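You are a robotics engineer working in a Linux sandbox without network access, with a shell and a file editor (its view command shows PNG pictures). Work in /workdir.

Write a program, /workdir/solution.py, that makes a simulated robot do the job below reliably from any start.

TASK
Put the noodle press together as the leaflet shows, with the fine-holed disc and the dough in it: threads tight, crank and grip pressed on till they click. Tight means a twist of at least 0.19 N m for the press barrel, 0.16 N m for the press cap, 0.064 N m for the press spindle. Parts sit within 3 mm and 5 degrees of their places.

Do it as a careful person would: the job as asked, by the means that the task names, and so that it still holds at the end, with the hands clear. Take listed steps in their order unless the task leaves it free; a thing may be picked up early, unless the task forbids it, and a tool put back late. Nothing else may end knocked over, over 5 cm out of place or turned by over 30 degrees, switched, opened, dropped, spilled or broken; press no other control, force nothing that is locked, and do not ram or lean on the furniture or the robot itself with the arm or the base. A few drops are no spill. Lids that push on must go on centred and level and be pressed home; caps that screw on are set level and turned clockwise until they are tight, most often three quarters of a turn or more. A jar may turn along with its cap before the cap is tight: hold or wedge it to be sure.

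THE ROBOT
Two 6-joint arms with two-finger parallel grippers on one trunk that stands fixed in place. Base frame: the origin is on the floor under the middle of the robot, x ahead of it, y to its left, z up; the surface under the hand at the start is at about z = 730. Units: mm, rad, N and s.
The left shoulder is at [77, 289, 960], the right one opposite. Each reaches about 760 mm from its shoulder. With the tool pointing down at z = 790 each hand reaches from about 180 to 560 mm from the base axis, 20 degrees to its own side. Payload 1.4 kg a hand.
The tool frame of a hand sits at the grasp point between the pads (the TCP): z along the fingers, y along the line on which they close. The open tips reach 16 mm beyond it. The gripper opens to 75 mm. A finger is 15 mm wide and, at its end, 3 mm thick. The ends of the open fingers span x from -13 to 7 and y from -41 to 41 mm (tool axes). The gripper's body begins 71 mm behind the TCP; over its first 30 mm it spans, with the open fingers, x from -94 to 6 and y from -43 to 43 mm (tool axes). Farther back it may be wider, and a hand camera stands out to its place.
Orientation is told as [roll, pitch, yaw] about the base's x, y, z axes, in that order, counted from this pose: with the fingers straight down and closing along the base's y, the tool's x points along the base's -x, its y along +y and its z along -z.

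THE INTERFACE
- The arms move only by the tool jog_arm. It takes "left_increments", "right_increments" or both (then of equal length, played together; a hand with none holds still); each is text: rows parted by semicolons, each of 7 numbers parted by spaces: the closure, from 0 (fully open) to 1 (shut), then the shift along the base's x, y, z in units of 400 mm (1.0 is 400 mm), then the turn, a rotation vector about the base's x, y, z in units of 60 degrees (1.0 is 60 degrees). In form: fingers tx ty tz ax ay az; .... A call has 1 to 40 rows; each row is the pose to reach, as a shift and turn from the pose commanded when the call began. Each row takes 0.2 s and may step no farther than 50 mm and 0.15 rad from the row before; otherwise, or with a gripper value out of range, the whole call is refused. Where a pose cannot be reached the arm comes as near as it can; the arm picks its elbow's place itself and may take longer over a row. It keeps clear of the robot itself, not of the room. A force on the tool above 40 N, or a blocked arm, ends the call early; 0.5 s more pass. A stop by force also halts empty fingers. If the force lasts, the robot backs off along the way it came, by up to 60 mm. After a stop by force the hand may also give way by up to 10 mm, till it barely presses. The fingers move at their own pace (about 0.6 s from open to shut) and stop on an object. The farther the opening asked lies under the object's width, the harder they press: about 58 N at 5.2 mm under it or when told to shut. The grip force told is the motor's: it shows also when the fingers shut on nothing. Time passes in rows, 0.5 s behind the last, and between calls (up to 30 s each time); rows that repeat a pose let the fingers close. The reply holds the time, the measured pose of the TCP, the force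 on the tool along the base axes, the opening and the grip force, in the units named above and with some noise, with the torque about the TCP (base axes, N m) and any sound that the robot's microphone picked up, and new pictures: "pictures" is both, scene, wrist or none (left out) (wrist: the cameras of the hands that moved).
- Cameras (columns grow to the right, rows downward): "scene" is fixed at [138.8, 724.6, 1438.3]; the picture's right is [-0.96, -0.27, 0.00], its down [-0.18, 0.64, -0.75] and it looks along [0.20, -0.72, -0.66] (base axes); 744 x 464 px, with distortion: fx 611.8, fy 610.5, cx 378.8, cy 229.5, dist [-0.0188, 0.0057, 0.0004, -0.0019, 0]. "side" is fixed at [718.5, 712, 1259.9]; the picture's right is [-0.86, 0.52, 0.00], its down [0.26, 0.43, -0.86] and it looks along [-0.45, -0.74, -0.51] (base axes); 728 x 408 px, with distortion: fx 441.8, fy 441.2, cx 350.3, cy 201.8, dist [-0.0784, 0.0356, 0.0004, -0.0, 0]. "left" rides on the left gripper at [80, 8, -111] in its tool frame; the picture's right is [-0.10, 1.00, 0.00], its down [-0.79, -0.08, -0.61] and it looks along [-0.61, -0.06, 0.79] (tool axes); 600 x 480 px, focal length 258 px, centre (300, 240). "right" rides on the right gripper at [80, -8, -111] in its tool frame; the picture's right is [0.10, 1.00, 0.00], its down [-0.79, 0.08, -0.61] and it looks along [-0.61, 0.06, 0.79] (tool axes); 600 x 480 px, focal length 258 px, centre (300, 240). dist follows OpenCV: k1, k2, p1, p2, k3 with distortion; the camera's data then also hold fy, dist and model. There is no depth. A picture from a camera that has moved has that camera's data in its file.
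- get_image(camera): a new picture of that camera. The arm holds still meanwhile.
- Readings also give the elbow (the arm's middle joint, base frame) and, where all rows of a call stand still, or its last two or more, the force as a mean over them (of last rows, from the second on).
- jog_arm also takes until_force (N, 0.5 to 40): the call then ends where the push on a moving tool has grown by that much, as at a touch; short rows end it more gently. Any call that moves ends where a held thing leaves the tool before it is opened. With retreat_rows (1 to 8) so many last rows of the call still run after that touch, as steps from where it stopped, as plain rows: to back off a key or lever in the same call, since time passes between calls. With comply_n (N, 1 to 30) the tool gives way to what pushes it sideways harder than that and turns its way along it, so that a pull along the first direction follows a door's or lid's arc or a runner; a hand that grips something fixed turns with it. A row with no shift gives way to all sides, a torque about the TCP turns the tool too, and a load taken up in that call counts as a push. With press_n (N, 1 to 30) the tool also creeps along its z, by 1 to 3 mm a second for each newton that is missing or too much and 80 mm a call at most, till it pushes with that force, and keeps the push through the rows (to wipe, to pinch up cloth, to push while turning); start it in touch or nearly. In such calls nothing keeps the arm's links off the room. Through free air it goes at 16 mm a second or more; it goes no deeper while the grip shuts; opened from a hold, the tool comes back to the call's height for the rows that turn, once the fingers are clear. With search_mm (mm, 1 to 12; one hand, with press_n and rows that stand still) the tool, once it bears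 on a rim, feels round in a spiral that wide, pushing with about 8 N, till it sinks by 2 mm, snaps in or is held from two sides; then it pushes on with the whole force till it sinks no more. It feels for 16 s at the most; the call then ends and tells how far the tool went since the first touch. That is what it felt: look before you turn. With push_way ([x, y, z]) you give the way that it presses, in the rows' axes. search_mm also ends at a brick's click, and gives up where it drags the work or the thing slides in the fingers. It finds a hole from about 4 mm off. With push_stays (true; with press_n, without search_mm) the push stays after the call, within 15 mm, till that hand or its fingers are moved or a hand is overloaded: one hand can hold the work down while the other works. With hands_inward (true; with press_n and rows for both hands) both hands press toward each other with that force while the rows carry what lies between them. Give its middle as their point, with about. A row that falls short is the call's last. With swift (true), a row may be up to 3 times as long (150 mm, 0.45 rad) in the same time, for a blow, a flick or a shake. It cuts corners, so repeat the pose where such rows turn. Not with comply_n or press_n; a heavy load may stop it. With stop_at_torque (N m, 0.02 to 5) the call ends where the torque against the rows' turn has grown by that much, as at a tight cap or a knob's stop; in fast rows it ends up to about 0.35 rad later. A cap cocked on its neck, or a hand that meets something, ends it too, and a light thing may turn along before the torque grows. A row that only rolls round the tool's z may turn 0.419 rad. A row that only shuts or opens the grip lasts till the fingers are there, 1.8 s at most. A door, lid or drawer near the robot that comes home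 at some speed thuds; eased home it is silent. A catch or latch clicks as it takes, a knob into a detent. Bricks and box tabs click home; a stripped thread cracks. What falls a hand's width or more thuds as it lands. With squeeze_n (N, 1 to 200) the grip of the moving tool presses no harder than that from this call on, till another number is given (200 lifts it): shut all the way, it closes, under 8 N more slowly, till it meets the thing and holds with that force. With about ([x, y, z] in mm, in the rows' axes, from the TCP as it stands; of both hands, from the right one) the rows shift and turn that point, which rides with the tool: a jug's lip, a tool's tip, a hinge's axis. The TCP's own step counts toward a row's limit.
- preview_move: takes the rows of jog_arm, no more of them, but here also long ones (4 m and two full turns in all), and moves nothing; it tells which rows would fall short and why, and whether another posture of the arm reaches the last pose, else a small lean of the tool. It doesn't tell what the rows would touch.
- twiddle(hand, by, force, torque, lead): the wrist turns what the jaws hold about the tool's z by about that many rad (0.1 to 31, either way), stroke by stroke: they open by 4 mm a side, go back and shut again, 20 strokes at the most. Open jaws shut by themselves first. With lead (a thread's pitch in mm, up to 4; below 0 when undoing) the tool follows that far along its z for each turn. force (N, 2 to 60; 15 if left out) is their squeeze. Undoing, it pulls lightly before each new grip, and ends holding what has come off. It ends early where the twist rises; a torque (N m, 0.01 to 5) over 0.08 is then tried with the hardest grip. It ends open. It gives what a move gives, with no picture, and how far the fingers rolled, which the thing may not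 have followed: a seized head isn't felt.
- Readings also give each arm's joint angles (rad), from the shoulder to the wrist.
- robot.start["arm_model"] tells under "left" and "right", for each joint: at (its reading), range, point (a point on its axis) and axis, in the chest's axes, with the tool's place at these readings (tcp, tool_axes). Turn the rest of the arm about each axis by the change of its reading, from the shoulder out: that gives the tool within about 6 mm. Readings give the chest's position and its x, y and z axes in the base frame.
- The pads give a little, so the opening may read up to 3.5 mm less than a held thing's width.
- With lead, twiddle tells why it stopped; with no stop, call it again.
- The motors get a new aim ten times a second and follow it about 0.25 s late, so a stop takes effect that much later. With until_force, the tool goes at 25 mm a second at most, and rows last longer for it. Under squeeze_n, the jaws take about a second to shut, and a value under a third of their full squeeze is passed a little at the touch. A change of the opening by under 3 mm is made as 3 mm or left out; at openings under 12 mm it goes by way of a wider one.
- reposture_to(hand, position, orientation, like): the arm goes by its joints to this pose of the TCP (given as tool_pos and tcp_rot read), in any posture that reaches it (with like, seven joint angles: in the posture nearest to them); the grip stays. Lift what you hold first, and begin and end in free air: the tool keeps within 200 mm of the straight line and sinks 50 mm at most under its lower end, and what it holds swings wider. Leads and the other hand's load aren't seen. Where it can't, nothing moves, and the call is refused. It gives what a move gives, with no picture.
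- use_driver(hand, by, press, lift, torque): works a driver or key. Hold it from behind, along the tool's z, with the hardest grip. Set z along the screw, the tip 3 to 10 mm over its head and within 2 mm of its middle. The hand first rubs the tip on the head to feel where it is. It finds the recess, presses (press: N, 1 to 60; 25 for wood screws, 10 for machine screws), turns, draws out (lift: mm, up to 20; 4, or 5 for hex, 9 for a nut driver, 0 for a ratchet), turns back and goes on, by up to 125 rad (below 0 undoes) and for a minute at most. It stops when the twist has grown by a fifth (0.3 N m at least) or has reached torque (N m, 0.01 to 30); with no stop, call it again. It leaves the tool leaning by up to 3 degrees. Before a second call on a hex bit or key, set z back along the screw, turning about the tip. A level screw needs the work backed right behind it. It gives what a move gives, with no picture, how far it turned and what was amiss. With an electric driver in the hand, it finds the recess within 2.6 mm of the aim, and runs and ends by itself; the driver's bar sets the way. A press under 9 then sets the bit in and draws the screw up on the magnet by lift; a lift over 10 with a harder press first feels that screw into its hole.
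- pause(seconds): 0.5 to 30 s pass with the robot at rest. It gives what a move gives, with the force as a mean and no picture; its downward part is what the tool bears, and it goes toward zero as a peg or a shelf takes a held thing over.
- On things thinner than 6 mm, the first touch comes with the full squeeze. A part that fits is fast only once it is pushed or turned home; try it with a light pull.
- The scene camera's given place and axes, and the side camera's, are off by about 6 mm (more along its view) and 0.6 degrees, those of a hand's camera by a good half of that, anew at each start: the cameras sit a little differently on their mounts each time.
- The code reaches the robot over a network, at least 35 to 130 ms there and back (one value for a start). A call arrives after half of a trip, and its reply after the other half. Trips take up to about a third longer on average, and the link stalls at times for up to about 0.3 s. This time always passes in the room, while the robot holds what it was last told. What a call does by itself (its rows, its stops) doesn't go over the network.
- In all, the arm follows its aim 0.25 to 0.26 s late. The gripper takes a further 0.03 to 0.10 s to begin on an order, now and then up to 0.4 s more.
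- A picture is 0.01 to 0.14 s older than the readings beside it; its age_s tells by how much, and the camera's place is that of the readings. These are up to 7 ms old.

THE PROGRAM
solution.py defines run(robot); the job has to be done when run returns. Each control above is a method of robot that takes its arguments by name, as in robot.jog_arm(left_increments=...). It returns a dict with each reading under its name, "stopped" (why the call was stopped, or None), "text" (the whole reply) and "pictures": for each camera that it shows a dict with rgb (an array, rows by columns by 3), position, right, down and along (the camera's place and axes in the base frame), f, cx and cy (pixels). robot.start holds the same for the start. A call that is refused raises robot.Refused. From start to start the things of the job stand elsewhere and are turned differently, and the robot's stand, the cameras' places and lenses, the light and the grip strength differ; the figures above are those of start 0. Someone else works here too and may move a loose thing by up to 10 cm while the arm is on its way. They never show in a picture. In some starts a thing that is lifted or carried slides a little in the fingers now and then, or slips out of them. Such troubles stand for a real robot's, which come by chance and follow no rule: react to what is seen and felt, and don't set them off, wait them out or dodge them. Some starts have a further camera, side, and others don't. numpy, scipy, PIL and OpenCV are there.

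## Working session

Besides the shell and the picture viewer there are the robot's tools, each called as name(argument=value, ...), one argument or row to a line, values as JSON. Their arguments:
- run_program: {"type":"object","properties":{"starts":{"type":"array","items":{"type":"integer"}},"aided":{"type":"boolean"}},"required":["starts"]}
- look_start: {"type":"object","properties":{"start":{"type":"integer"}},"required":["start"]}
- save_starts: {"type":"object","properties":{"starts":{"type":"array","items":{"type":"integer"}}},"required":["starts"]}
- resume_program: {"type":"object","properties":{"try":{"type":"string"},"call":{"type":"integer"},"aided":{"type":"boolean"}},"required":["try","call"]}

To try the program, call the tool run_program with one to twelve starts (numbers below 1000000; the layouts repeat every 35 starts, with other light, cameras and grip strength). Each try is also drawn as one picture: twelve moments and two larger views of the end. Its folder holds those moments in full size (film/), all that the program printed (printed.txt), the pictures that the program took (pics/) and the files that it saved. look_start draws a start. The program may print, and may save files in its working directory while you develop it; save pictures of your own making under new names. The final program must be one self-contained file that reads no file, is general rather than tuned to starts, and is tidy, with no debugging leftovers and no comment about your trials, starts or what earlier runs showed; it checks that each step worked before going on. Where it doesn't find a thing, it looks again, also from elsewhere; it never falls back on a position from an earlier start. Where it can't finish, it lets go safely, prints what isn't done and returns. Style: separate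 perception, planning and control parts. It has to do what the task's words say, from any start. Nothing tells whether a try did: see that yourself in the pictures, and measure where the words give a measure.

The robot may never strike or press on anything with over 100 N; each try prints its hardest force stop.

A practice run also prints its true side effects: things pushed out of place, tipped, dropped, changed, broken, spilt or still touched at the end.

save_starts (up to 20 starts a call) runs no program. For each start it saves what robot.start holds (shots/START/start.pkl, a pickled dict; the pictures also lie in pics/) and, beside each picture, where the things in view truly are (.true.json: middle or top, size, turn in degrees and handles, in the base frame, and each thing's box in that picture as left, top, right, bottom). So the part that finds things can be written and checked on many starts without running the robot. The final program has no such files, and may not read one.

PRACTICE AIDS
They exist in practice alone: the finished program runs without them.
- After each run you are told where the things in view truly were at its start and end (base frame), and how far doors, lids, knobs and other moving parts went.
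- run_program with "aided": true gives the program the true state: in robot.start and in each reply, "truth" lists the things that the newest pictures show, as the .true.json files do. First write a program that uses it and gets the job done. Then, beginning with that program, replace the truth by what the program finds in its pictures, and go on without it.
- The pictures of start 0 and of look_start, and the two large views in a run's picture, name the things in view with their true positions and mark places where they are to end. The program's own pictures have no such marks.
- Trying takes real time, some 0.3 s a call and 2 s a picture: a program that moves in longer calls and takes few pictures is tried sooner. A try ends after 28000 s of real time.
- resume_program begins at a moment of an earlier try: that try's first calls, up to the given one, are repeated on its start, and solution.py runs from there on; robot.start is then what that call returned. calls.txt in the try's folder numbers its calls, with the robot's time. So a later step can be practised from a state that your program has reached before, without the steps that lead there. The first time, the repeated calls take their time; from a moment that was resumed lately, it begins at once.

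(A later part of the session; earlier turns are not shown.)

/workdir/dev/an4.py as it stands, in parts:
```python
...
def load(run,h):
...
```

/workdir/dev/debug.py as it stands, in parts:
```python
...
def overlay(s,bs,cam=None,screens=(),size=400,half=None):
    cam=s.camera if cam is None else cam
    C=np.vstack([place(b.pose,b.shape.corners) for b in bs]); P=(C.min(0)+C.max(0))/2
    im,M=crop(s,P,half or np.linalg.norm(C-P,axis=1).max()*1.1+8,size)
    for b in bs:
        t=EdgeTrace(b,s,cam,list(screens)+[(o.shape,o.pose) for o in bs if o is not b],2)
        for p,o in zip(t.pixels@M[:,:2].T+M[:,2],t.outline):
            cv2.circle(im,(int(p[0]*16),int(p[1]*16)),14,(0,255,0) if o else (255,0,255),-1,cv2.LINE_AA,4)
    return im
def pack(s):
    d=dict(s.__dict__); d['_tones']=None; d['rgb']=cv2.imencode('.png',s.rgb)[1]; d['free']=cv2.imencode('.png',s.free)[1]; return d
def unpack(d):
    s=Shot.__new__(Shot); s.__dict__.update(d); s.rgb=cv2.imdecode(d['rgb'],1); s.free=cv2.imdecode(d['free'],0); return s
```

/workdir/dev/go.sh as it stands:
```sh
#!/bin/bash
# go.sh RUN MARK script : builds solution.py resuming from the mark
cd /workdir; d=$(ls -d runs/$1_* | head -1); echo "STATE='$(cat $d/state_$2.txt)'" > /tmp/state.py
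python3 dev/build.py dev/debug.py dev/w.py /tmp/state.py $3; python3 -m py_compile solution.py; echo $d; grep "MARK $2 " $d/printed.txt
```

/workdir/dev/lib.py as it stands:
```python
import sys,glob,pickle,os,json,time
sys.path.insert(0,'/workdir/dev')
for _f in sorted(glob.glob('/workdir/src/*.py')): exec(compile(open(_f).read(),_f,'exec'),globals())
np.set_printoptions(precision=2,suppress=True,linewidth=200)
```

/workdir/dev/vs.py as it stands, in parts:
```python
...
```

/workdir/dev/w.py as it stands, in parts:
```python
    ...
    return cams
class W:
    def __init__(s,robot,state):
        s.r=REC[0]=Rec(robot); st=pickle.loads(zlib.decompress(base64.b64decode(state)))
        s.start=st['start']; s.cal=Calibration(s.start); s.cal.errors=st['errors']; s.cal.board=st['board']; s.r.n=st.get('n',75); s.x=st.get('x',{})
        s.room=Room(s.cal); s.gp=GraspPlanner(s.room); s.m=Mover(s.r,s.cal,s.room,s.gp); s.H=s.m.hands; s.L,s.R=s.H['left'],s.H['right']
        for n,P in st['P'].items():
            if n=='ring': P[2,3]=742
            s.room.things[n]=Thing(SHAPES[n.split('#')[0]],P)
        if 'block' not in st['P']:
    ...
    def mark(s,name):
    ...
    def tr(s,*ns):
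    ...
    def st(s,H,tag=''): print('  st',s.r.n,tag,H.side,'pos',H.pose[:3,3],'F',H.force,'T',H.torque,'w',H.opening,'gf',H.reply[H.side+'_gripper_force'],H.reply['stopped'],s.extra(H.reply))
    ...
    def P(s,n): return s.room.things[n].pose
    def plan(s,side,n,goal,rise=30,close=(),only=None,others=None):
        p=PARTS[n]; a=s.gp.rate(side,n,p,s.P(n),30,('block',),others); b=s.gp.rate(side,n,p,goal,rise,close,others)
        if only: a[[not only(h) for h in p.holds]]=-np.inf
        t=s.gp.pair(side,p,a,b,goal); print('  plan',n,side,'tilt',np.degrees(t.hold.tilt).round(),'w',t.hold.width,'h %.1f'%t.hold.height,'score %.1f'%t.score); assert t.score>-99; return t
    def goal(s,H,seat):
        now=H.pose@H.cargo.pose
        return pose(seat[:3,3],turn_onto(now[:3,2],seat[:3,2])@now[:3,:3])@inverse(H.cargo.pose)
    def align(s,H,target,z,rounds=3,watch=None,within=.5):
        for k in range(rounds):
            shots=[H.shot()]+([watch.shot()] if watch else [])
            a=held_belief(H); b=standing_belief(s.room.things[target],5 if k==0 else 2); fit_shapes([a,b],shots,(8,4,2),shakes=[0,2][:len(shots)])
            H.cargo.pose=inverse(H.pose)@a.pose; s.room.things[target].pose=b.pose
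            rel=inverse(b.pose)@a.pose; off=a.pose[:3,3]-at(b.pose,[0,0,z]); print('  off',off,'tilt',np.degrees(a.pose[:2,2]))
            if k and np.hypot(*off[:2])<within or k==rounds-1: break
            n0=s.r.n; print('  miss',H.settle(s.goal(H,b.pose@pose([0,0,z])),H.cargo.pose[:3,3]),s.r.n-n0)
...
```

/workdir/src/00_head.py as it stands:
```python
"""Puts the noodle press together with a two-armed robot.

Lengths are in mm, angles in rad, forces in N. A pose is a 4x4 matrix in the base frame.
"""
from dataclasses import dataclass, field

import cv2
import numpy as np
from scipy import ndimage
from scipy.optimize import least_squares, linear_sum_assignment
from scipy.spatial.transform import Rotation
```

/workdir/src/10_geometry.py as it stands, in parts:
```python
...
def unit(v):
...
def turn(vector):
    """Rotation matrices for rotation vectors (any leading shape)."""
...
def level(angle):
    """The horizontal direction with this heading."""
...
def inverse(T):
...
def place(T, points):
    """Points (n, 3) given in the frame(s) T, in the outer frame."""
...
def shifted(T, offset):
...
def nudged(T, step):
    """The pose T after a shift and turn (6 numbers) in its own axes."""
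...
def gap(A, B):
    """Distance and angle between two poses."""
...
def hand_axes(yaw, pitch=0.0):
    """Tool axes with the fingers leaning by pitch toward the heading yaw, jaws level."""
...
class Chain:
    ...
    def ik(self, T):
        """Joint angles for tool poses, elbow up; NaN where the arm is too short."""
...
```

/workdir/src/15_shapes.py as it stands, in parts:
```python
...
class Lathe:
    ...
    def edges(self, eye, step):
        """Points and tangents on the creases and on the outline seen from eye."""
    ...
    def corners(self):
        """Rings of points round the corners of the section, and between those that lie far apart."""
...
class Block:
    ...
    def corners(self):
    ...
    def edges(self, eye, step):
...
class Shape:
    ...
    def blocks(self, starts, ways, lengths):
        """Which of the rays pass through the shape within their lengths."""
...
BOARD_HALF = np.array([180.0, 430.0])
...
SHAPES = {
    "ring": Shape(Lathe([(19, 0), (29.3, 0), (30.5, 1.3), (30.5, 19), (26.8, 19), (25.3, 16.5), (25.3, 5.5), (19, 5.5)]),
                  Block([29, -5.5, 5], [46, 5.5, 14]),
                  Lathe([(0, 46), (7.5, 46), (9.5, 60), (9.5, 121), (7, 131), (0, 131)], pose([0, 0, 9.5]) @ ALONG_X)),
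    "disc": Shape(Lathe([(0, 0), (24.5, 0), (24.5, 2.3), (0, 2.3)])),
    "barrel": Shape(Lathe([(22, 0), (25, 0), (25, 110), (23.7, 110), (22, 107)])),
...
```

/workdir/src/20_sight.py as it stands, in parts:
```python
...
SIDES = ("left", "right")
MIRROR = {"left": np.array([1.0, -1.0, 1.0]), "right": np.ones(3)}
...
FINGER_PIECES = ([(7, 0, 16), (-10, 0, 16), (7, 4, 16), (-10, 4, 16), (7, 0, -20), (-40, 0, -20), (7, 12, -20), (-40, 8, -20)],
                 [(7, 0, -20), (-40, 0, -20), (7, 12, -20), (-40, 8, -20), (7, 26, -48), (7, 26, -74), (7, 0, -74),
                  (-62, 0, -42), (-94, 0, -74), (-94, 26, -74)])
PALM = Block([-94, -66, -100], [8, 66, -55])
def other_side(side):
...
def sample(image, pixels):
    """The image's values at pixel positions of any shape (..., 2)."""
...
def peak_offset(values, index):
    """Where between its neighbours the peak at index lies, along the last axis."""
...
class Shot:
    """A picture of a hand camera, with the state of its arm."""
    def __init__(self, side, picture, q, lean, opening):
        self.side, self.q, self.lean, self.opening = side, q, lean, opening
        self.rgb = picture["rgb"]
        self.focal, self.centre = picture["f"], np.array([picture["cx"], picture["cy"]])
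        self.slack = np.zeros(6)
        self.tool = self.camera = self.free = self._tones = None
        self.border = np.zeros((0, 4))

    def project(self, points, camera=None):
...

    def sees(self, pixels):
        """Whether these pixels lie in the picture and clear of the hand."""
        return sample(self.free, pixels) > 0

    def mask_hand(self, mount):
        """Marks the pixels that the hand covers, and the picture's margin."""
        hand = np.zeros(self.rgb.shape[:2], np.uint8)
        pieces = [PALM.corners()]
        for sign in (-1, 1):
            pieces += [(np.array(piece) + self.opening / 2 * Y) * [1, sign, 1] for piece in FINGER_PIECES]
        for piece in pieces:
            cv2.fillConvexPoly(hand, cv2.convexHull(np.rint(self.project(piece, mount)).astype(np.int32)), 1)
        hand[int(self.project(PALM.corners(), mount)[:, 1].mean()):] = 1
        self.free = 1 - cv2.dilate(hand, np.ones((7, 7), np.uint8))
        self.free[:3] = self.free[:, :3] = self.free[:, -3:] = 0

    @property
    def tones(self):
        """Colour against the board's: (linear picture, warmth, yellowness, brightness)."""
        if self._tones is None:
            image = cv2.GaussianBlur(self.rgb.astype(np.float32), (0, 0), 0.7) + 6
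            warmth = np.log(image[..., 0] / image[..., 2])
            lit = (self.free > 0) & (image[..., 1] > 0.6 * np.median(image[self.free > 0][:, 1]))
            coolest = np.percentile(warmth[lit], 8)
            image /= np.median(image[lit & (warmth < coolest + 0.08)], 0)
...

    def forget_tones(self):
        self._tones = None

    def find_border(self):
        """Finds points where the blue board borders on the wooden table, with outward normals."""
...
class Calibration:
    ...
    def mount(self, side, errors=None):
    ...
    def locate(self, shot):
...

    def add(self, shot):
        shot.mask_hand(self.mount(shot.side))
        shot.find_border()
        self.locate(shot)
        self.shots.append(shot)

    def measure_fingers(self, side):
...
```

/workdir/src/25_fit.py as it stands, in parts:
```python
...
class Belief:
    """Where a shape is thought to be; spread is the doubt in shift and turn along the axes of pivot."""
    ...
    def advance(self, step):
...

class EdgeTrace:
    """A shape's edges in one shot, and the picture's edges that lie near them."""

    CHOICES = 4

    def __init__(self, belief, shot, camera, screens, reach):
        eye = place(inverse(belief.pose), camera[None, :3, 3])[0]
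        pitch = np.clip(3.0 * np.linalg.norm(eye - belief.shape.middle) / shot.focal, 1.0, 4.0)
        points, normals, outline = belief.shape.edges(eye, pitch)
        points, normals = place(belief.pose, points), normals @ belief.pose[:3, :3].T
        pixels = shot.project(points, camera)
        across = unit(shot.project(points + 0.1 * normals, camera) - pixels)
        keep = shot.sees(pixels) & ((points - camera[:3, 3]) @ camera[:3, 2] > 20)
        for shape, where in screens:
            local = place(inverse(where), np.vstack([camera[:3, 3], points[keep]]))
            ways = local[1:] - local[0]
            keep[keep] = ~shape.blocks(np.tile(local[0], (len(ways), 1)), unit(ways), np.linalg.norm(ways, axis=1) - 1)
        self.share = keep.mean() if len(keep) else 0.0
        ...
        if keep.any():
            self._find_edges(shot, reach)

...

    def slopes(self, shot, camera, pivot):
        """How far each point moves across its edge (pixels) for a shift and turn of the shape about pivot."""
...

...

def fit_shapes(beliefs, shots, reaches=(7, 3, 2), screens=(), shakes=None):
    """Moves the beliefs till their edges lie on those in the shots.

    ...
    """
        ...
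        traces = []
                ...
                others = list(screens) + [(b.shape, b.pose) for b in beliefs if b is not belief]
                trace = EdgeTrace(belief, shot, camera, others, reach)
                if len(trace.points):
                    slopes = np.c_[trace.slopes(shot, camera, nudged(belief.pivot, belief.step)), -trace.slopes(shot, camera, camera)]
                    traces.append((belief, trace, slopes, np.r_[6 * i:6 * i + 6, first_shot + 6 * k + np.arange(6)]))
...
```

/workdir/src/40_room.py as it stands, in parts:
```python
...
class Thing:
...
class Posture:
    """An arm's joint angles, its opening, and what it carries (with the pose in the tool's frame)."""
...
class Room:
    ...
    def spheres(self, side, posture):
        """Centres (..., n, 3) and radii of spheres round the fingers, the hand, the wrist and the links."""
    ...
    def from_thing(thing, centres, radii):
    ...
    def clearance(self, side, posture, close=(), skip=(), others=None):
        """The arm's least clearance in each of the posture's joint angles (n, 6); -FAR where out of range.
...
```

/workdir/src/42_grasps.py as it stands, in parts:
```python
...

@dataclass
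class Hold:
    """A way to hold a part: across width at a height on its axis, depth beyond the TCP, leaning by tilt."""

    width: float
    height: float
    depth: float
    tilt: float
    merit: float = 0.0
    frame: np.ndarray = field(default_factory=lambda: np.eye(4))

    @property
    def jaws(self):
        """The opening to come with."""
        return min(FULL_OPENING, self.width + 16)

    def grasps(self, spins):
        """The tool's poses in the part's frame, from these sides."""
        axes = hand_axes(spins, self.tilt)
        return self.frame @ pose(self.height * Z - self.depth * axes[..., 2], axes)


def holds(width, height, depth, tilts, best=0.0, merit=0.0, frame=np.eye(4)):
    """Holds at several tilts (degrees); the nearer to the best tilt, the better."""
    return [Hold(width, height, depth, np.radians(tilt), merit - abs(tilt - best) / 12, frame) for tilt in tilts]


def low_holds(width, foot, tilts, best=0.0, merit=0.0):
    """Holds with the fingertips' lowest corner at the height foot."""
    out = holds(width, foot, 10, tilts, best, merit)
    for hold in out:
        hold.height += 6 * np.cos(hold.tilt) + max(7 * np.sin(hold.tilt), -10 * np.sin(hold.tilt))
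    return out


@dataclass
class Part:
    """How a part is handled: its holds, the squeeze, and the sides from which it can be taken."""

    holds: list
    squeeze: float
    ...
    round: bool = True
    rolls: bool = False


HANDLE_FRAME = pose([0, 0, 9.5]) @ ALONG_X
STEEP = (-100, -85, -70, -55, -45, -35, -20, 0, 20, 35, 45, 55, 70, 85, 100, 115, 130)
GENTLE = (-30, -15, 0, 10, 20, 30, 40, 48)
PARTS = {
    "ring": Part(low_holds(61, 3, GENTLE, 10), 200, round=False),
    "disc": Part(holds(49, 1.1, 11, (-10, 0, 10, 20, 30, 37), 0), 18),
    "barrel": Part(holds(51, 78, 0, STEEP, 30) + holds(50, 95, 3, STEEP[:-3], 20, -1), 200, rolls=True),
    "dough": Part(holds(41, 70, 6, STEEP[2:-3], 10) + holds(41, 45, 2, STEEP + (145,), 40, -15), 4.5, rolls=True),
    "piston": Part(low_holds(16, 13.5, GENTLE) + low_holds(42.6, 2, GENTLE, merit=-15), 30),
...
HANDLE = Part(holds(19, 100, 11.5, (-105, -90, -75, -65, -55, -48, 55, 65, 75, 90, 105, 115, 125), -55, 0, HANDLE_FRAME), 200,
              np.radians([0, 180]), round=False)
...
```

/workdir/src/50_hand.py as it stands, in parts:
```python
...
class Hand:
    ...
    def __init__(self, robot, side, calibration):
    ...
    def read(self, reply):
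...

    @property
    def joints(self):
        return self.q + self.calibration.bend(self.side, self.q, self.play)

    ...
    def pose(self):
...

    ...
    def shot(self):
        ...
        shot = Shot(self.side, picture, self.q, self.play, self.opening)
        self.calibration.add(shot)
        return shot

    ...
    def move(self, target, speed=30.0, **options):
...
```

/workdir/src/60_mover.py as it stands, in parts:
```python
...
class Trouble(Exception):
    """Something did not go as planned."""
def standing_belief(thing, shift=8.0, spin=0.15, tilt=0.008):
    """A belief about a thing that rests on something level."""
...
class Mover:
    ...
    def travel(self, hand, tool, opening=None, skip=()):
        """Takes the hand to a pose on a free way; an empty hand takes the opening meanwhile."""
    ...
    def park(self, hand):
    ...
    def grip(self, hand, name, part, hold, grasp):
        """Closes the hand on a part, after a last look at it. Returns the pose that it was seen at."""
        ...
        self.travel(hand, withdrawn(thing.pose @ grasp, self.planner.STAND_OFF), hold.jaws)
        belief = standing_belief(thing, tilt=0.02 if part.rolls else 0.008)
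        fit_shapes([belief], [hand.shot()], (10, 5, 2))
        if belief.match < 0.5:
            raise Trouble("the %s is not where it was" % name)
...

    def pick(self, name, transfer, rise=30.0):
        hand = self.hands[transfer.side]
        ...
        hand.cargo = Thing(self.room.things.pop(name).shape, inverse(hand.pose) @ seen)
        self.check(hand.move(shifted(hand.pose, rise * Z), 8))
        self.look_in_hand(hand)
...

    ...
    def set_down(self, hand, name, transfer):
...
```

View /workdir/dev/v/a.jpg

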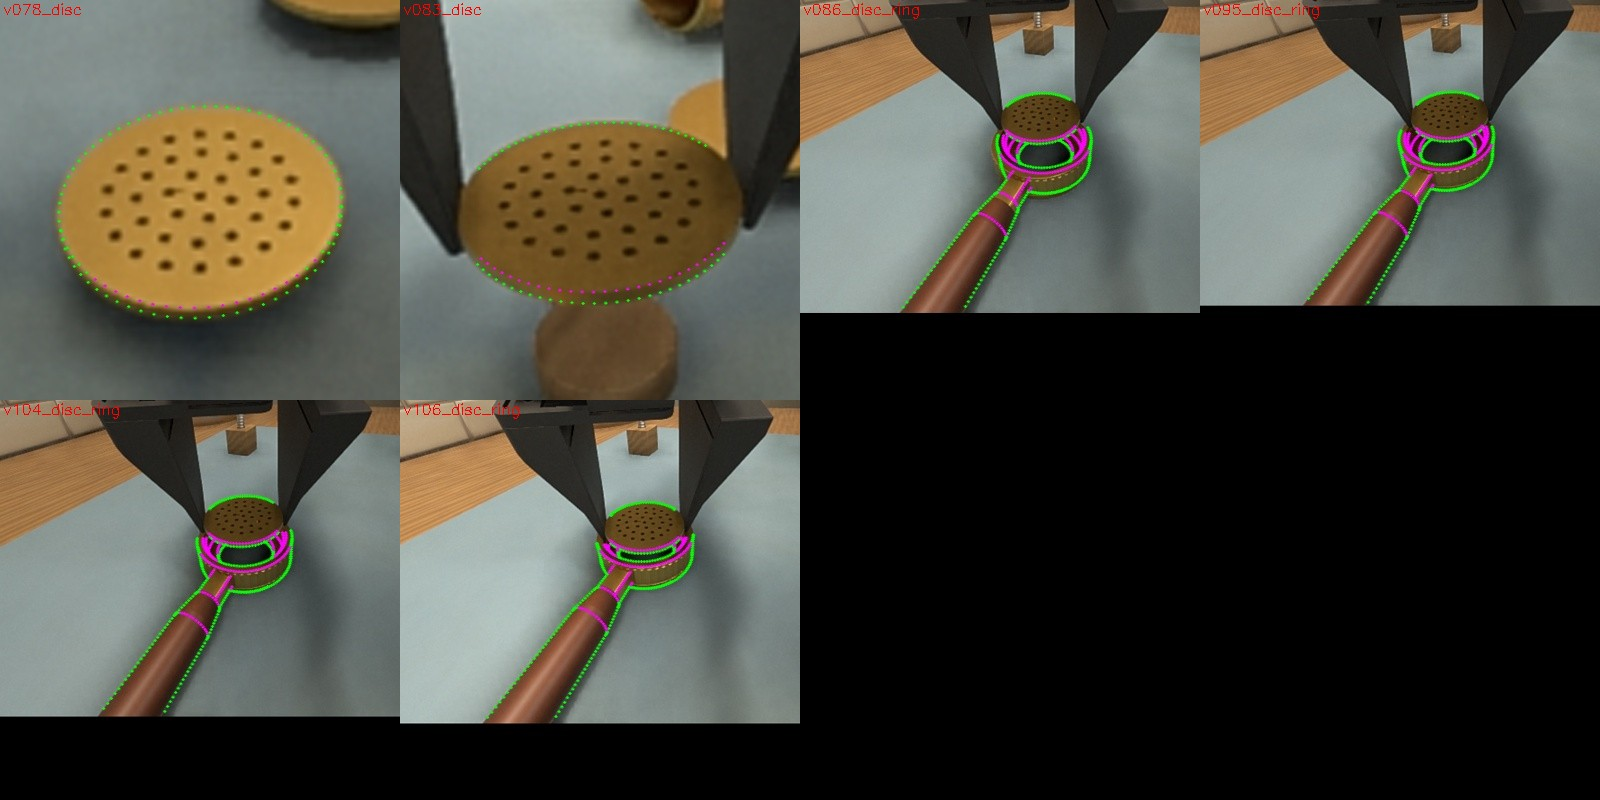

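```bash
cd /workdir && python3 - <<'E'
p='/workdir/src/20_sight.py'; s=open(p).read()
old=s[s.index('    def sees(self, pixels):'):s.index('    @property\n    def tones')]
new='''    def sees(self, pixels):
        """Whether these pixels lie in the picture and clear of the hand."""
        return sample(self.free, pixels) > 0

    def before_fingers(self, points):
        """Whether these points lie in the picture between the jaws or in front of them."""
        x, y, _ = place(inverse(self.tool), points).T
        return ((np.abs(y) < self.opening / 2 + 1.5) | (x > 9)) & (sample(self.frame, self.project(points)) > 0)

    def mask_hand(self, mount):
        """Marks the pixels that the palm and the picture's margin leave (frame), and the fingers too (free)."""
        def cover(piece):
            cv2.fillConvexPoly(hand, cv2.convexHull(np.rint(self.project(piece, mount)).astype(np.int32)), 1)

        hand = np.ones(self.rgb.shape[:2], np.uint8)
        hand[1:int(self.project(PALM.corners(), mount)[:, 1].mean()), 1:-1] = 0
        cover(PALM.corners())
        self.frame = 1 - cv2.dilate(hand, np.ones((7, 7), np.uint8))
        for sign in (-1, 1):
            for piece in FINGER_PIECES:
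                cover((np.array(piece) + self.opening / 2 * Y) * [1, sign, 1])
        self.free = 1 - cv2.dilate(hand, np.ones((7, 7), np.uint8))

'''
s=s.replace(old,new).replace("self.tool = self.camera = self.free = self._tones = None","self.tool = self.camera = self.frame = self.free = self._tones = None")
s=s.replace('''    def add(self, shot):
        shot.mask_hand(self.mount(shot.side))
        shot.find_border()
        self.locate(shot)
        self.shots.append(shot)
''','''    def add(self, shot):
        shot.find_border()
        self.shots.append(shot)
''')
open(p,'w').write(s)
p='/workdir/src/50_hand.py'; s=open(p).read()
s=s.replace('''        self.calibration.add(shot)
''','''        shot.mask_hand(self.calibration.mount(self.side))
        self.calibration.locate(shot)
''')
open(p,'w').write(s)
p='/workdir/src/25_fit.py'; s=open(p).read()
old=s[s.index('    def __init__(self, belief, shot, camera, screens, reach):'):s.index('    def slopes(self')]
new='''    def __init__(self, belief, shot, camera, screens):
        eye = place(inverse(belief.pose), camera[None, :3, 3])[0]
        pitch = np.clip(3.0 * np.linalg.norm(eye - belief.shape.middle) / shot.focal, 1.0, 4.0)
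        points, normals, outline = belief.shape.edges(eye, pitch)
        points, normals = place(belief.pose, points), normals @ belief.pose[:3, :3].T
        pixels = shot.project(points, camera)
        across = unit(shot.project(points + 0.1 * normals, camera) - pixels)
        fore = shot.before_fingers(points)
        keep = (fore | shot.sees(pixels)) & ((points - camera[:3, 3]) @ camera[:3, 2] > 20)
        for shape, where in screens:
            local = place(inverse(where), np.vstack([camera[:3, 3], points[keep]]))
            ways = local[1:] - local[0]
            keep[keep] = ~shape.blocks(np.tile(local[0], (len(ways), 1)), unit(ways), np.linalg.norm(ways, axis=1) - 1)
        self.share = keep.mean() if len(keep) else 0.0
        self.points, self.pixels, self.across, self.outline = points[keep], pixels[keep], across[keep], outline[keep]
        self.on_finger = ~shot.sees(self.pixels)

    def find_edges(self, shot, reach):
        steps = np.arange(-reach - 1, reach + 1.1, 0.5)
        line = self.pixels[:, None] + steps[:, None] * self.across[:, None]
        along = self.across[:, None, ::-1] * [-1, 1]
        colours = np.mean([sample(shot.tones[0], line + k * along) for k in (-1.3, 0, 1.3)], 0)
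        light = colours.mean(-1)
        scale = ndimage.uniform_filter1d(light, 7, axis=1) + 0.25
        contrast = edge_contrast(np.gradient(colours[..., 0] - colours[..., 2], 0.5, axis=1) / scale,
                                 np.gradient(light, 0.5, axis=1) / scale, self.outline[:, None])
        peaks = np.zeros_like(contrast)
        inner = contrast[:, 1:-1]
        peaks[:, 1:-1] = inner * (inner >= contrast[:, :-2]) * (inner > contrast[:, 2:])
        peaks *= np.where(self.on_finger[:, None], np.gradient(light, axis=1) < 0, shot.sees(line))
        best = np.argsort(-peaks, 1)[:, :self.CHOICES]
        strength = np.take_along_axis(peaks, best, 1) ** 2
        self.strength = strength / (strength + np.where(self.outline, 0.08, 0.05)[:, None] ** 2)
        self.offsets = steps[0] + 0.5 * np.stack([peak_offset(contrast, index) for index in best.T], 1)

'''
s=s.replace(old,new)
s=s.replace('''class EdgeTrace:''','''def edge_contrast(hue, shade, outline):
    """How much the slopes of warmth and light look like an edge; at an outline the colour should cool outward."""
    return np.where(outline, np.hypot(np.where(hue < 0, hue, 0.3 * hue), 0.5 * shade), np.hypot(0.5 * hue, shade))


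class EdgeTrace:''')
s=s.replace('''                trace = EdgeTrace(belief, shot, camera, others, reach)
                if len(trace.points):
''','''                trace = EdgeTrace(belief, shot, camera, others)
                if len(trace.points):
                    trace.find_edges(shot, reach)
''')
s=s.replace('''def fit_shapes(''','''def scan_shape(belief, shots, steps, screens=()):
    """Moves a belief by the one of these steps (n, 6) that lays its outline best on the pictures' edges."""
    motions = nudged(belief.pivot, steps) @ inverse(belief.pivot)
    scores = -np.sum((steps / (belief.spread + 1e-7)) ** 2, 1) / 8
    for shot in shots:
        trace = EdgeTrace(belief, shot, shot.camera, screens)
        use = np.flatnonzero(trace.outline & ~trace.on_finger)
        use = use[::len(use) // 120 + 1]
        pixels = shot.project(place(motions, trace.points[use]))
        slopes = sample(shot.slopes, pixels).reshape(pixels.shape[:2] + (2, 2))
        contrast = edge_contrast(*np.einsum("npkd,pd->knp", slopes, trace.across[use]), True) ** 2
        scores += np.where(shot.sees(pixels), contrast / (contrast + 0.06 ** 2), 0.3).sum(1)
    belief.advance(steps[scores.argmax()])


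def level_steps(reach, stride, spins=(0.0,)):
    """Steps on a level grid, each with every spin."""
    line = np.arange(-(reach // stride), reach // stride + 1) * stride
    return np.array([(x, y, 0, 0, 0, spin) for x in line for y in line if np.hypot(x, y) <= reach for spin in spins])


def fit_shapes(''')
open(p,'w').write(s)
p='/workdir/src/20_sight.py'; s=open(p).read()
s=s.replace('''    def forget_tones(self):
        self._tones = None
''','''    @cached_property
    def slopes(self):
        """The slopes of warmth and of light, each along the columns and the rows."""
        image = cv2.GaussianBlur(self.tones[0], (0, 0), 1.1)
        light = image.mean(2)
        return np.dstack([cv2.Sobel(channel, cv2.CV_32F, *way) / (8 * light + 2)
                          for channel in (image[..., 0] - image[..., 2], light) for way in ((1, 0), (0, 1))])
''')
old=s[s.index('    @property\n    def tones'):s.index('    @cached_property\n    def slopes')]
new='''    @cached_property
    def tones(self):
        """Colour against the board's: (linear picture, warmth, yellowness, brightness)."""
        image = cv2.GaussianBlur(self.rgb.astype(np.float32), (0, 0), 0.7) + 6
        warmth = np.log(image[..., 0] / image[..., 2])
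        lit = (self.free > 0) & (image[..., 1] > 0.6 * np.median(image[self.free > 0][:, 1]))
        coolest = np.percentile(warmth[lit], 8)
        image /= np.median(image[lit & (warmth < coolest + 0.08)], 0)
        red, green, blue = np.moveaxis(np.log(image), -1, 0)
        return image, red - blue, green - 0.6 * red - 0.4 * blue, green

'''
s=s.replace(old,new).replace(" = self._tones = None"," = None")
open(p,'w').write(s)
p='/workdir/src/00_head.py'; s=open(p).read()
s=s.replace("from dataclasses import dataclass, field\n","from dataclasses import dataclass, field\nfrom functools import cached_property\n")
open(p,'w').write(s)
p='/workdir/dev/debug.py'; s=open(p).read()
s=s.replace("if o is not b],2)","if o is not b])")
s=s[:s.index('def pack')]+'''def pack(s):
    d={k:v for k,v in s.__dict__.items() if k not in('tones','slopes','free','frame','_tones')}; d['rgb']=cv2.imencode('.png',s.rgb)[1]; return d
def unpack(d):
    s=Shot.__new__(Shot); s.__dict__.update(d); s.rgb=cv2.imdecode(d['rgb'],1); s.mask_hand(inverse(s.tool)@s.camera); return s
'''
s=s.replace("C=np.vstack([place(b.pose,b.shape.corners) for b in bs]);","C=np.vstack([place(b.pose,b.shape.corners[b.shape.corners[:,0]<(70 if len(bs)>1 else 999)]) for b in bs]);")
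open(p,'w').write(s)
E
cat >> dev/lib.py <<'E'
exec(open('/workdir/dev/debug.py').read())
def rundir(n): return sorted(glob.glob('/workdir/runs/%s*'%n))[0]
def grid(ims,w=4,name='a'):
    ims=ims+[ims[0]*0]*(-len(ims)%w); cv2.imwrite('/workdir/dev/v/%s.jpg'%name,np.vstack([np.hstack(ims[i:i+w]) for i in range(0,len(ims),w)]),[1,90])
E
cat > dev/t5.py <<'E'
from lib import *
F=pickle.load(open(rundir('011')+'/fits.pkl','rb')); ims=[]
rng=np.random.default_rng(0)
for n,label,shots,cams,P in F[2:]:
    s=unpack(shots[0])
    for k in range(4):
        t=time.time()
        a=Belief(SHAPES['disc'],shifted(P[0],rng.normal(0,1,3)),[2,1.5,2,.015,.05,.015],s.tool@pose([0,0,8]))
        b=standing_belief(Thing(SHAPES['ring'],shifted(pose(np.r_[F[-1][4][1][:2,3],742],F[-1][4][1][:3,:3]),np.r_[rng.normal(0,4,2),0])))
        scan_shape(b,[s],level_steps(12,1.5,(-.04,0,.04)),[(a.shape,a.pose)]); t1=time.time()
        fit_shapes([a,b],[s],(4,3,2)); print(n,a.pose[:3,3],b.pose[:3,3],a.pose[:3,3]-b.pose[:3,3],'%.2f %.2f'%(a.match,b.match),a.doubt[:3],'%.2f %.2f'%(t1-t,time.time()-t1))
    ims.append(overlay(s,[a,b],size=780,half=45))
grid(ims[-2:],2)
E
python3 dev/t5.py
```

```text
86 [ 352.83 -181.39  773.18] [ 350.19 -175.    742.58] [ 2.64 -6.39 30.6 ] 0.86 0.77 [0.44 0.15 0.73] 0.05 0.07
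86 [ 352.77 -181.25  773.29] [ 350.19 -174.98  742.59] [ 2.58 -6.27 30.7 ] 0.86 0.76 [0.45 0.15 0.73] 0.02 0.07
86 [ 352.92 -181.57  773.  ] [ 350.2  -175.    742.57] [ 2.72 -6.57 30.44] 0.85 0.76 [0.43 0.15 0.73] 0.02 0.07
86 [ 352.85 -181.45  773.12] [ 350.2  -175.    742.56] [ 2.65 -6.45 30.56] 0.86 0.76 [0.44 0.15 0.73] 0.02 0.07
95 [ 350.27 -180.85  772.03] [ 350.29 -175.2   743.04] [-0.02 -5.65 28.99] 0.85 0.78 [0.44 0.15 0.72] 0.05 0.07
95 [ 350.37 -181.07  771.85] [ 350.33 -175.23  742.96] [ 0.05 -5.84 28.88] 0.85 0.78 [0.44 0.15 0.74] 0.02 0.07
95 [ 350.29 -180.91  771.99] [ 350.32 -175.21  743.02] [-0.03 -5.7  28.97] 0.85 0.78 [0.44 0.15 0.73] 0.02 0.06
95 [ 350.35 -181.01  771.9 ] [ 350.31 -175.2   743.02] [ 0.04 -5.81 28.88] 0.85 0.78 [0.44 0.15 0.74] 0.02 0.07
104 [ 350.28 -174.95  774.45] [ 350.03 -175.08  743.41] [ 0.25  0.13 31.04] 0.84 0.79 [0.46 0.15 0.73] 0.04 0.07
104 [ 350.28 -174.95  774.45] [ 350.04 -175.09  743.41] [ 0.25  0.14 31.04] 0.84 0.79 [0.46 0.15 0.73] 0.02 0.07
104 [ 350.53 -175.42  774.04] [ 350.05 -175.11  743.34] [ 0.47 -0.31 30.7 ] 0.83 0.78 [0.45 0.15 0.75] 0.02 0.06
104 [ 350.42 -175.2   774.23] [ 350.04 -175.09  743.39] [ 0.38 -0.12 30.85] 0.84 0.79 [0.45 0.15 0.74] 0.02 0.07
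106 [ 349.64 -173.67  767.18] [ 350.15 -174.89  743.51] [-0.52  1.22 23.67] 0.84 0.77 [0.45 0.15 0.74] 0.05 0.07
106 [ 349.53 -173.45  767.37] [ 350.13 -174.87  743.54] [-0.6   1.42 23.83] 0.85 0.77 [0.46 0.15 0.72] 0.02 0.07
106 [ 349.58 -173.55  767.28] [ 350.16 -174.9   743.52] [-0.58  1.35 23.76] 0.85 0.78 [0.45 0.15 0.73] 0.03 0.07
106 [ 349.61 -173.64  767.2 ] [ 350.14 -174.88  743.54] [-0.53  1.24 23.66] 0.84 0.78 [0.45 0.15 0.73] 0.03 0.08
```

View /workdir/dev/v/a.jpg

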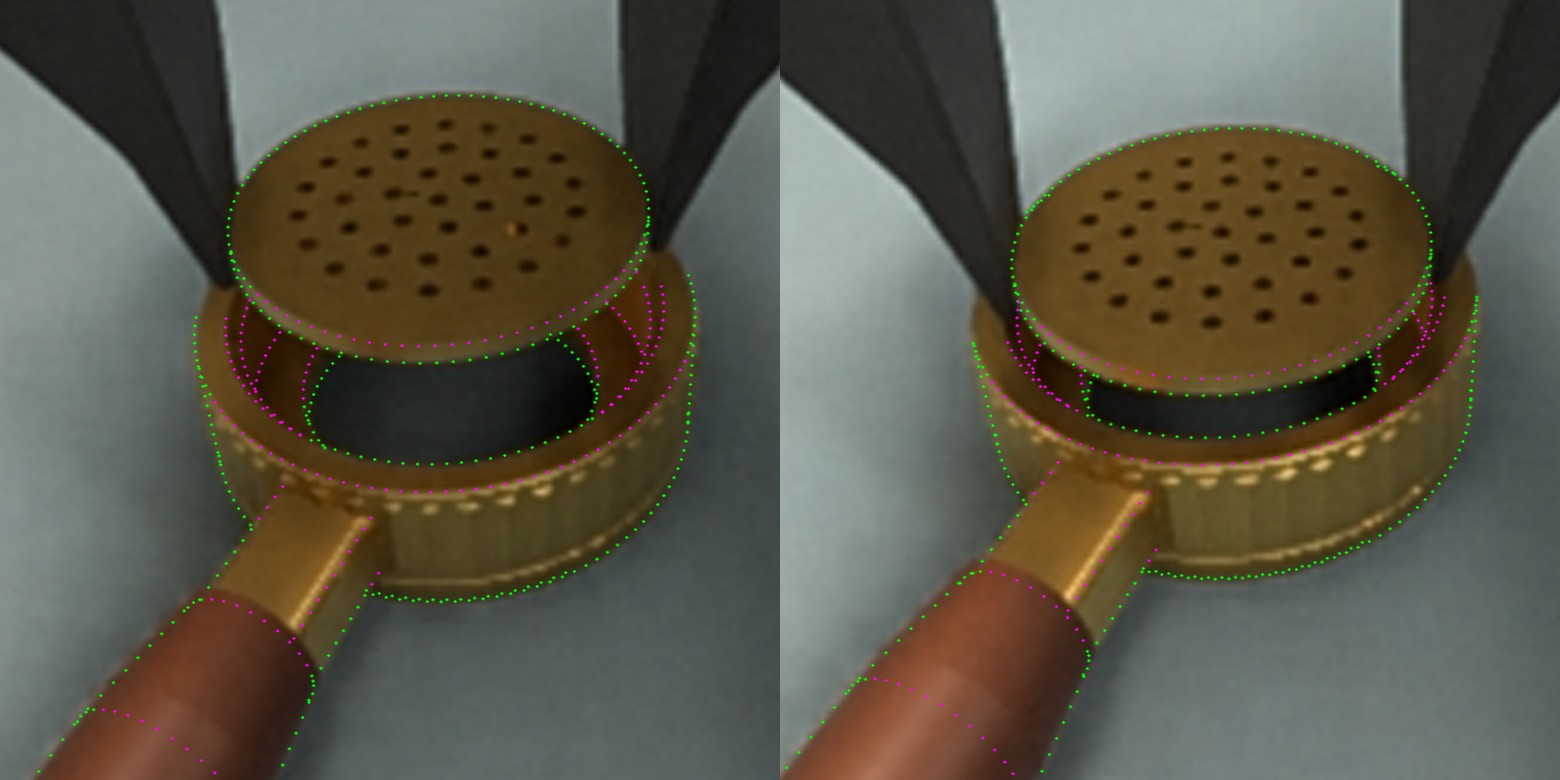

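```bash
cd /workdir && python3 - <<'E'
p='/workdir/src/42_grasps.py'; s=open(p).read()
s=s[:s.index('@dataclass\nclass Transfer:')]+'''@dataclass
class Stand:
    """A pose of a part, with each side's scores (holds, spins) for handling it there."""

    pose: np.ndarray
    scores: dict
    merit: float = 0.0


@dataclass
class Transfer:
    """One hand takes a part at grasp (the tool in the part's frame) and lets it go with the tool at release."""

    side: str
    hold: Hold
    grasp: np.ndarray
    goal: np.ndarray
    release: np.ndarray


def withdrawn(tools, distance):
    return tools @ pose([0, 0, -distance])


def upright(spot, yaw=0.0):
    return pose(spot, turn(yaw * Z))


def lying(shape, spot, yaw):
    """A round part on its side with its middle over a spot and its top end toward the heading yaw."""
    axes = np.array([Z, np.cross(level(yaw), Z), level(yaw)]).T
    return pose(spot + shape.corners[:, 0].max() * Z - axes @ shape.middle, axes)


class GraspPlanner:
    """Chooses hands, holds and spots to set things down by trying them all against the room."""

    STAND_OFF, RISE = 45.0, 30.0
    TRANSFER_COST = 45.0

    def __init__(self, room):
        self.room = room
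        self.parked = {side: Posture(room.chains[side].ik(pose([240, -400, 985] * MIRROR[side], hand_axes(-0.5 * MIRROR[side][1], 0.1))))
                       for side in SIDES}

    def rate(self, side, name, part, where, rise=RISE, close=(), others=None, usable=None):
        """Scores (holds, spins) for handling a part at a pose where it comes or goes rise mm upright.

        The score is -inf where there is no room, and for holds that are not usable.
        """
        room, chain = self.room, self.room.chains[side]
        scores = np.full((len(part.holds), len(part.spins)), -np.inf)
        tools = where @ part.grasps
        able = (tools[..., 2, 2] < 0.2) & (chain.room(chain.ik(tools)) > room.JOINT_ROOM + 0.04)
        for row, hold, poses, spins in zip(scores, part.holds, tools, able):
            if not spins.any() or (usable and not usable(hold)):
                continue
            poses = poses[spins]
            q = chain.ik(np.stack([poses, shifted(poses, rise * Z), withdrawn(poses, 20), withdrawn(poses, self.STAND_OFF)]))
            joint_room = chain.room(q).min(0)
            own = room.from_thing(Thing(SHAPES[name], where), *room.spheres(side, Posture(q[0], hold.width + 3))[:2])
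            clear = room.clearance(side, Posture(q.reshape(-1, 6), hold.jaws), close, (name,), others or self.parked[other_side(side)])
            clear = clear.reshape(4, -1) + np.array([0, -3, -2, -6])[:, None]
            score = (hold.merit + 0.15 * np.minimum(clear, 20).sum(0) + 15 * np.minimum(joint_room, 0.35)
                     - 1.5 * np.abs(q[0, :, 4] - np.pi / 2) - 0.5 * np.abs(q[0, :, 5]))
            good = (clear.min(0) >= room.TIGHT) & (own > -0.5) & (joint_room > room.JOINT_ROOM + 0.04)
            row[spins] = np.where(good & (np.ptp(q, axis=0).max(-1) < 0.9), score, -np.inf)
        return scores

    def stand(self, name, where, merit=0.0, **conditions):
        return Stand(where, {side: self.rate(side, name, PARTS[name], where, **conditions) for side in SIDES}, merit)

    def spots(self, stride):
        """Points on a grid over the board, where a hand may reach them."""
        x, y = (np.arange(-half + 40, half - 39, stride) for half in BOARD_HALF)
        spots = place(self.room.calibration.board_pose, np.array([(a, b, 0) for a in x for b in y]))
        return spots[(spots[:, 0] > 230) & (spots[:, 0] < 500) & (np.abs(spots[:, 1]) < 380)]

    def relays(self, name, flat):
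        """Stands on free spots of the board: upright ones, or flat ones."""
        shape, part = SHAPES[name], PARTS[name]
        yaws = np.radians(np.arange(0, 360, 45)) if flat or not part.round else [0.0]
        poses = [lying(shape, spot, yaw) if flat else upright(spot, yaw) for spot in self.spots(35) for yaw in yaws]
        footing = np.array([self.room.footing(Thing(shape, where), (name,)) for where in poses])
        merits = np.minimum(footing, 55) / 5 - 11 - 8 * flat
        chosen = []
        for k in np.argsort(-merits + self.room.random.uniform(0, 3, len(poses))):
            if footing[k] > 25 and len(chosen) < 90 and all(np.hypot(*np.multiply(gap(poses[k], poses[j]), (1, 90))) > 65 for j in chosen):
                chosen.append(k)
        return [self.stand(name, poses[k], merits[k]) for k in chosen]

    def transfers(self, name, ends, close=()):
        """The best series of transfers that brings a part to one of the end stands; empty if there is none."""
        part = PARTS[name]
        stands = [self.stand(name, self.room.things[name].pose, close=close)] + ends
        worth, way = self._best_way(part, stands, len(ends))
        for flat in (False, True)[:1 + part.rolls]:
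            if worth > (-60 if flat else -25):
                break
            stands += self.relays(name, flat)
            worth, way = self._best_way(part, stands, len(ends))
        return [self._transfer(part, stands[a], stands[b]) for a, b in zip(way, way[1:])]

    def _best_way(self, part, stands, end_count):
        """The worth of the best way from the first stand to an end stand (they follow it), and its stands."""
        links = np.full((len(stands),) * 2, -np.inf)
        for side in SIDES:
            scores = np.array([s.scores[side].max(1) if part.round else s.scores[side].ravel() for s in stands])
            links = np.maximum(links, (scores[:, None] + scores).max(-1))
        links += np.array([s.merit for s in stands]) - self.TRANSFER_COST
        links[1:1 + end_count] = -np.inf
        worth, ways = links[0], [[0, k] for k in range(len(stands))]
        for _ in range(2):
            longer = worth[:, None] + links
            ways = [ways[j] + [k] if longer[j, k] > worth[k] else ways[k] for k, j in enumerate(longer.argmax(0))]
            worth = np.maximum(worth, longer.max(0))
        end = 1 + worth[1:1 + end_count].argmax()
        return worth[end], ways[end] if np.isfinite(worth[end]) else []

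    @staticmethod
    def _transfer(part, start, end):
        taken, given = (np.array([stand.scores[side] for side in SIDES]) for stand in (start, end))
        total = taken + (given.max(-1, keepdims=True) if part.round else given)
        side, hold, first = np.unravel_index(total.argmax(), total.shape)
        second = given[side, hold].argmax() if part.round else first
        return Transfer(SIDES[side], part.holds[hold], part.grasps[hold, first], end.pose, end.pose @ part.grasps[hold, second])
'''
s=s.replace('''    rolls: bool = False

''','''    rolls: bool = False

    @cached_property
    def grasps(self):
        return np.array([hold.grasps(self.spins) for hold in self.holds])

''')
open(p,'w').write(s)
p='/workdir/src/60_mover.py'; s=open(p).read()
s=s.replace('''        belief = standing_belief(thing, tilt=0.02 if part.rolls else 0.008)
        fit_shapes([belief], [hand.shot()], (10, 5, 2))
''','''        belief, shots = standing_belief(thing, 15, tilt=0.02 if part.rolls else 0.008), [hand.shot()]
        scan_shape(belief, shots, level_steps(30, 1.5, (-0.08, 0, 0.08)))
        fit_shapes([belief], shots, (5, 3, 2))
''')
s=s.replace("def pick(self, name, transfer, rise=30.0):","def pick(self, name, transfer):").replace("hand.pose, rise * Z","hand.pose, self.planner.RISE * Z")
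s+='''
    def fetch(self, name, ends):
        """Takes a part up so that it can go to one of the end stands, if need be after setting it down anew."""
        for _ in range(5):
            transfers = self.planner.transfers(name, ends, ("block",))
            if not transfers:
                raise Trouble("no hand can bring the %s to its place" % name)
            self.park(self.hands[other_side(transfers[0].side)])
            hand = self.pick(name, transfers[0])
            if len(transfers) == 1:
                return hand, transfers[0]
            self.set_down(hand, name, transfers[0])
        raise Trouble("the %s does not come to lie well" % name)

    def hold_handle(self, side, scores):
        hold, spin = np.unravel_index(scores.argmax(), scores.shape)
        self.grip(self.hands[side], "ring", HANDLE, HANDLE.holds[hold], HANDLE.grasps[hold, spin])
'''
open(p,'w').write(s)
p='/workdir/dev/w.py'; s=open(p).read()
s=s[:s.index('    def plan(s')]+s[s.index('    def goal(s'):]
s=s.replace("; fit_shapes([a,b],shots,(8,4,2),shakes","\n            if k==0: scan_shape(b,shots,level_steps(12,1.2),[(a.shape,a.pose)])\n            fit_shapes([a,b],shots,(5,3,2),shakes")
s=s.replace("class W:",'''_tr=GraspPlanner.transfers
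def _transfers(self,name,ends,close=()):
    t0=time.time(); T=_tr(self,name,ends,close); print('  plan',name,'%.1fs'%(time.time()-t0),[(t.side,int(round(np.degrees(t.hold.tilt))),t.hold.width,t.goal[:3,3].round().tolist(),round(t.goal[2,2])) for t in T]); return T
GraspPlanner.transfers=_transfers
class W:''')
open(p,'w').write(s)
E
cat > dev/x6.py <<'E'
def script(w):
    L,R,m=w.L,w.R,w.m
    ring=w.P('ring'); ring[2,3]=742
    end=w.gp.stand('barrel',ring@pose([0,0,10]),rise=25,close=('ring','disc'),usable=lambda h:h.tilt==0); end.scores['left'][:]=-np.inf
    H,t=m.fetch('barrel',[end]); w.st(R); w.tr('barrel')
    m.park(R)
    m.hold_handle('left',w.gp.rate('left','ring',HANDLE,ring,5,('disc',),Posture(R.chain.ik(t.release)))); w.st(L)
    m.travel(R,shifted(t.release,[0,0,45])); R.move(shifted(t.release,[0,0,18]),8)
    w.align(R,'ring',26,within=.7); w.tr('barrel','ring'); w.st(R); w.mark('barrelover')
    for k in range(4):
        R.move(shifted(w.goal(R,w.P('ring')@pose([0,0,20-5*k])),[0,0,0]),30,touch=True,rest=2); w.st(R); w.align(R,'ring',20,1); w.tr('barrel')
    w.mark('barrelin')
E
dev/go.sh 011 disc dev/x6.py
```

```text
runs/011_start0
MARK disc call 109
```

resume_program(
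  try="011_start0",
  call=109,
  aided=true,
)

```text
start 0: the program crashed; ended at 236 s after 20 calls; force stops 0; side effects: pr barrel is still touched; picture: runs/012_start0/film.png
truly, at the start (base frame, mm): fine-holed disc middle [279.0, 185.0, 753.0], turned -90.0 degrees; dough roll middle [495.0, 226.0, 783.0], turned -161.0 degrees; press piston middle [384.0, 268.0, 754.0], turned 86.0 degrees; press barrel middle [290.0, 0.0, 767.0], turned 54.0 degrees; press cap middle [209.0, -92.0, 757.0], turned 25.0 degrees; press spindle middle [459.0, -360.0, 801.0], turned -90.0 degrees; press crank middle [349.0, -365.0, 764.0], turned -90.0 degrees; wooden crank grip middle [472.0, -31.0, 753.0], turned 129.0 degrees; star disc middle [279.0, 100.0, 753.0], turned -90.0 degrees; blue parts board middle [369.0, -70.0, 753.0], turned -90.0 degrees; press ring middle [409.0, -40.0, 751.0], turned -90.0 degrees; ribbon disc middle [279.0, 270.0, 753.0], turned -90.0 degrees; noodle press leaflet middle [701.0, 155.0, 863.0], turned -88.0 degrees
truly, at the end (base frame, mm): fine-holed disc middle [364.0, -173.0, 747.0], turned -91.0 degrees; dough roll middle [495.0, 226.0, 783.0], turned -161.0 degrees; press piston middle [384.0, 268.0, 754.0], turned 86.0 degrees; press barrel middle [253.0, -403.0, 960.0], turned 174.0 degrees; press cap middle [209.0, -92.0, 757.0], turned 25.0 degrees; press spindle middle [459.0, -360.0, 801.0], turned -90.0 degrees; press crank middle [349.0, -365.0, 764.0], turned -90.0 degrees; wooden crank grip middle [472.0, -31.0, 753.0], turned 129.0 degrees; ribbon disc middle [279.0, 270.0, 753.0], turned -90.0 degrees; press ring middle [362.0, -124.0, 751.0], turned -89.0 degrees; star disc middle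 [279.0, 100.0, 753.0], turned -90.0 degrees; blue parts board middle [369.0, -70.0, 753.0], turned -90.0 degrees
all last):
  File "<frozen runpy>", line 203, in _run_module_as_main
  File "<frozen runpy>", line 88, in _run_code
  File "solution.py", line 1554, in run
    try: script(w)
         ~~~~~~^^^
  File "solution.py", line 1567, in script
    m.hold_handle('left',w.gp.rate('left','ring',HANDLE,ring,5,('disc',),Posture(R.chain.ik(t.release)))); w.st(L)
    ~~~~~~~~~~~~~^^^^^^^^^^^^^^^^^^^^^^^^^^^^^^^^^^^^^^^^^^^^^^^^^^^^^^^^^^^^^^^^^^^^^^^^^^^^^^^^^^^^^^^^
  File "solution.py", line 1460, in hold_handle
    self.grip(self.hands[side], "ring", HANDLE, HANDLE.holds[hold], HANDLE.grasps[hold, spin])
    ~~~~~~~~~^^^^^^^^^^^^^^^^^^^^^^^^^^^^^^^^^^^^^^^^^^^^^^^^^^^^^^^^^^^^^^^^^^^^^^^^^^^^^^^^^
  File "solution.py", line 1405, in grip
    self.travel(hand, withdrawn(thing.pose @ grasp, self.planner.STAND_OFF), hold.jaws)
    ~~~~~~~~~~~^^^^^^^^^^^^^^^^^^^^^^^^^^^^^^^^^^^^^^^^^^^^^^^^^^^^^^^^^^^^^^^^^^^^^^^^
  File "solution.py", line 1392, in travel
    path = self.room.route(hand.side, hand.chain.ik(tool), skip)
  File "solution.py", line 992, in route
    if shortfall([now.q, goal]) <= 0:
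       ~~~~~~~~~^^^^^^^^^^^^^^^
  File "solution.py", line 976, in shortfall
    path = self.steps(side, corners, 14.0)
  File "solution.py", line 964, in steps
    count = int(max(length, 300 * np.abs(b - a).max(), 260 * gap(tools[0], tools[-1])[1]) / stride) + 1
                                                             ~~~^^^^^^^^^^^^^^^^^^^^^
  File "solution.py", line 110, in gap
    float(np.linalg.norm(turn_vector(A[:3, :3] @ B[:3, :3].T))))
                         ~~~~~~~~~~~^^^^^^^^^^^^^^^^^^^^^^^^^
  File "solution.py", line 43, in turn_vector
    return Rotation.from_matrix(rotation).as_rotvec()
           ~~~~~~~~~~~~~~~~~~~~^^^^^^^^^^
  File "scipy/spatial/transform/_rotation.pyx", line 1159, in scipy.spatial.transform._rotation.Rotation.from_matrix
    u, s, vh = gufunc(a, signature=signature)
               ~~~~~~^^^^^^^^^^^^^^^^^^^^^^^^
    raise LinAlgError("SVD did not converge")
numpy.linalg.LinAlgError: SVD did not converge
```

```bash
cd /workdir; head -22 runs/012_start0/printed.txt | cut -c1-250; python3 dev/vs.py 012 1600 1 'v1*'
```

```text
  plan barrel 2.8s [('right', -70, 50, [251.0, -251.0, 742.0], 1), ('right', 0, 51, [350.0, -175.0, 752.0], 1)]
  fit 112 barrel step [ 21.76 -12.8   -0.14] [-0.35  0.27  7.38] m 0.87 s 0.84 d [0.31 0.39 0.41]
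  fit 117 barrel step [-3.36  1.32 -1.5 ] [ 0.    0.02 -0.11] m 0.67 s 0.94 d [0.25 0.12 0.29]
  plan barrel 0.1s [('right', 0, 51, [350.0, -175.0, 752.0], 1)]
  fit 123 barrel step [0.36 0.97 1.34] [0.12 0.26 4.16] m 0.73 s 1.00 d [0.26 0.2  0.46]
  fit 128 barrel step [ 1.15 -0.24 -2.11] [ 0.04 -1.05  0.01] m 0.61 s 0.91 d [0.21 0.1  0.32]
  st 128  right pos [ 252.01 -249.61  849.56] F [-0.1 -0.4 -3.6] T [ 0.07 -0.04 -0.01] w 49.6 gf 58.4 None []
  truth barrel ([265.0, -248.0, 826.0], -169.0, 0, [771.0, 881.0])
numpy/linalg/_linalg.py:2431: RuntimeWarning: invalid value encountered in det
  r = _umath_linalg.det(a, signature=signature)
Traceback (most recent call last):
  File "solution.py", line 1554, in run
    try: script(w)
         ~~~~~~^^^
  File "solution.py", line 1567, in script
    m.hold_handle('left',w.gp.rate('left','ring',HANDLE,ring,5,('disc',),Posture(R.chain.ik(t.release)))); w.st(L)
    ~~~~~~~~~~~~~^^^^^^^^^^^^^^^^^^^^^^^^^^^^^^^^^^^^^^^^^^^^^^^^^^^^^^^^^^^^^^^^^^^^^^^^^^^^^^^^^^^^^^^^
  File "solution.py", line 1460, in hold_handle
```

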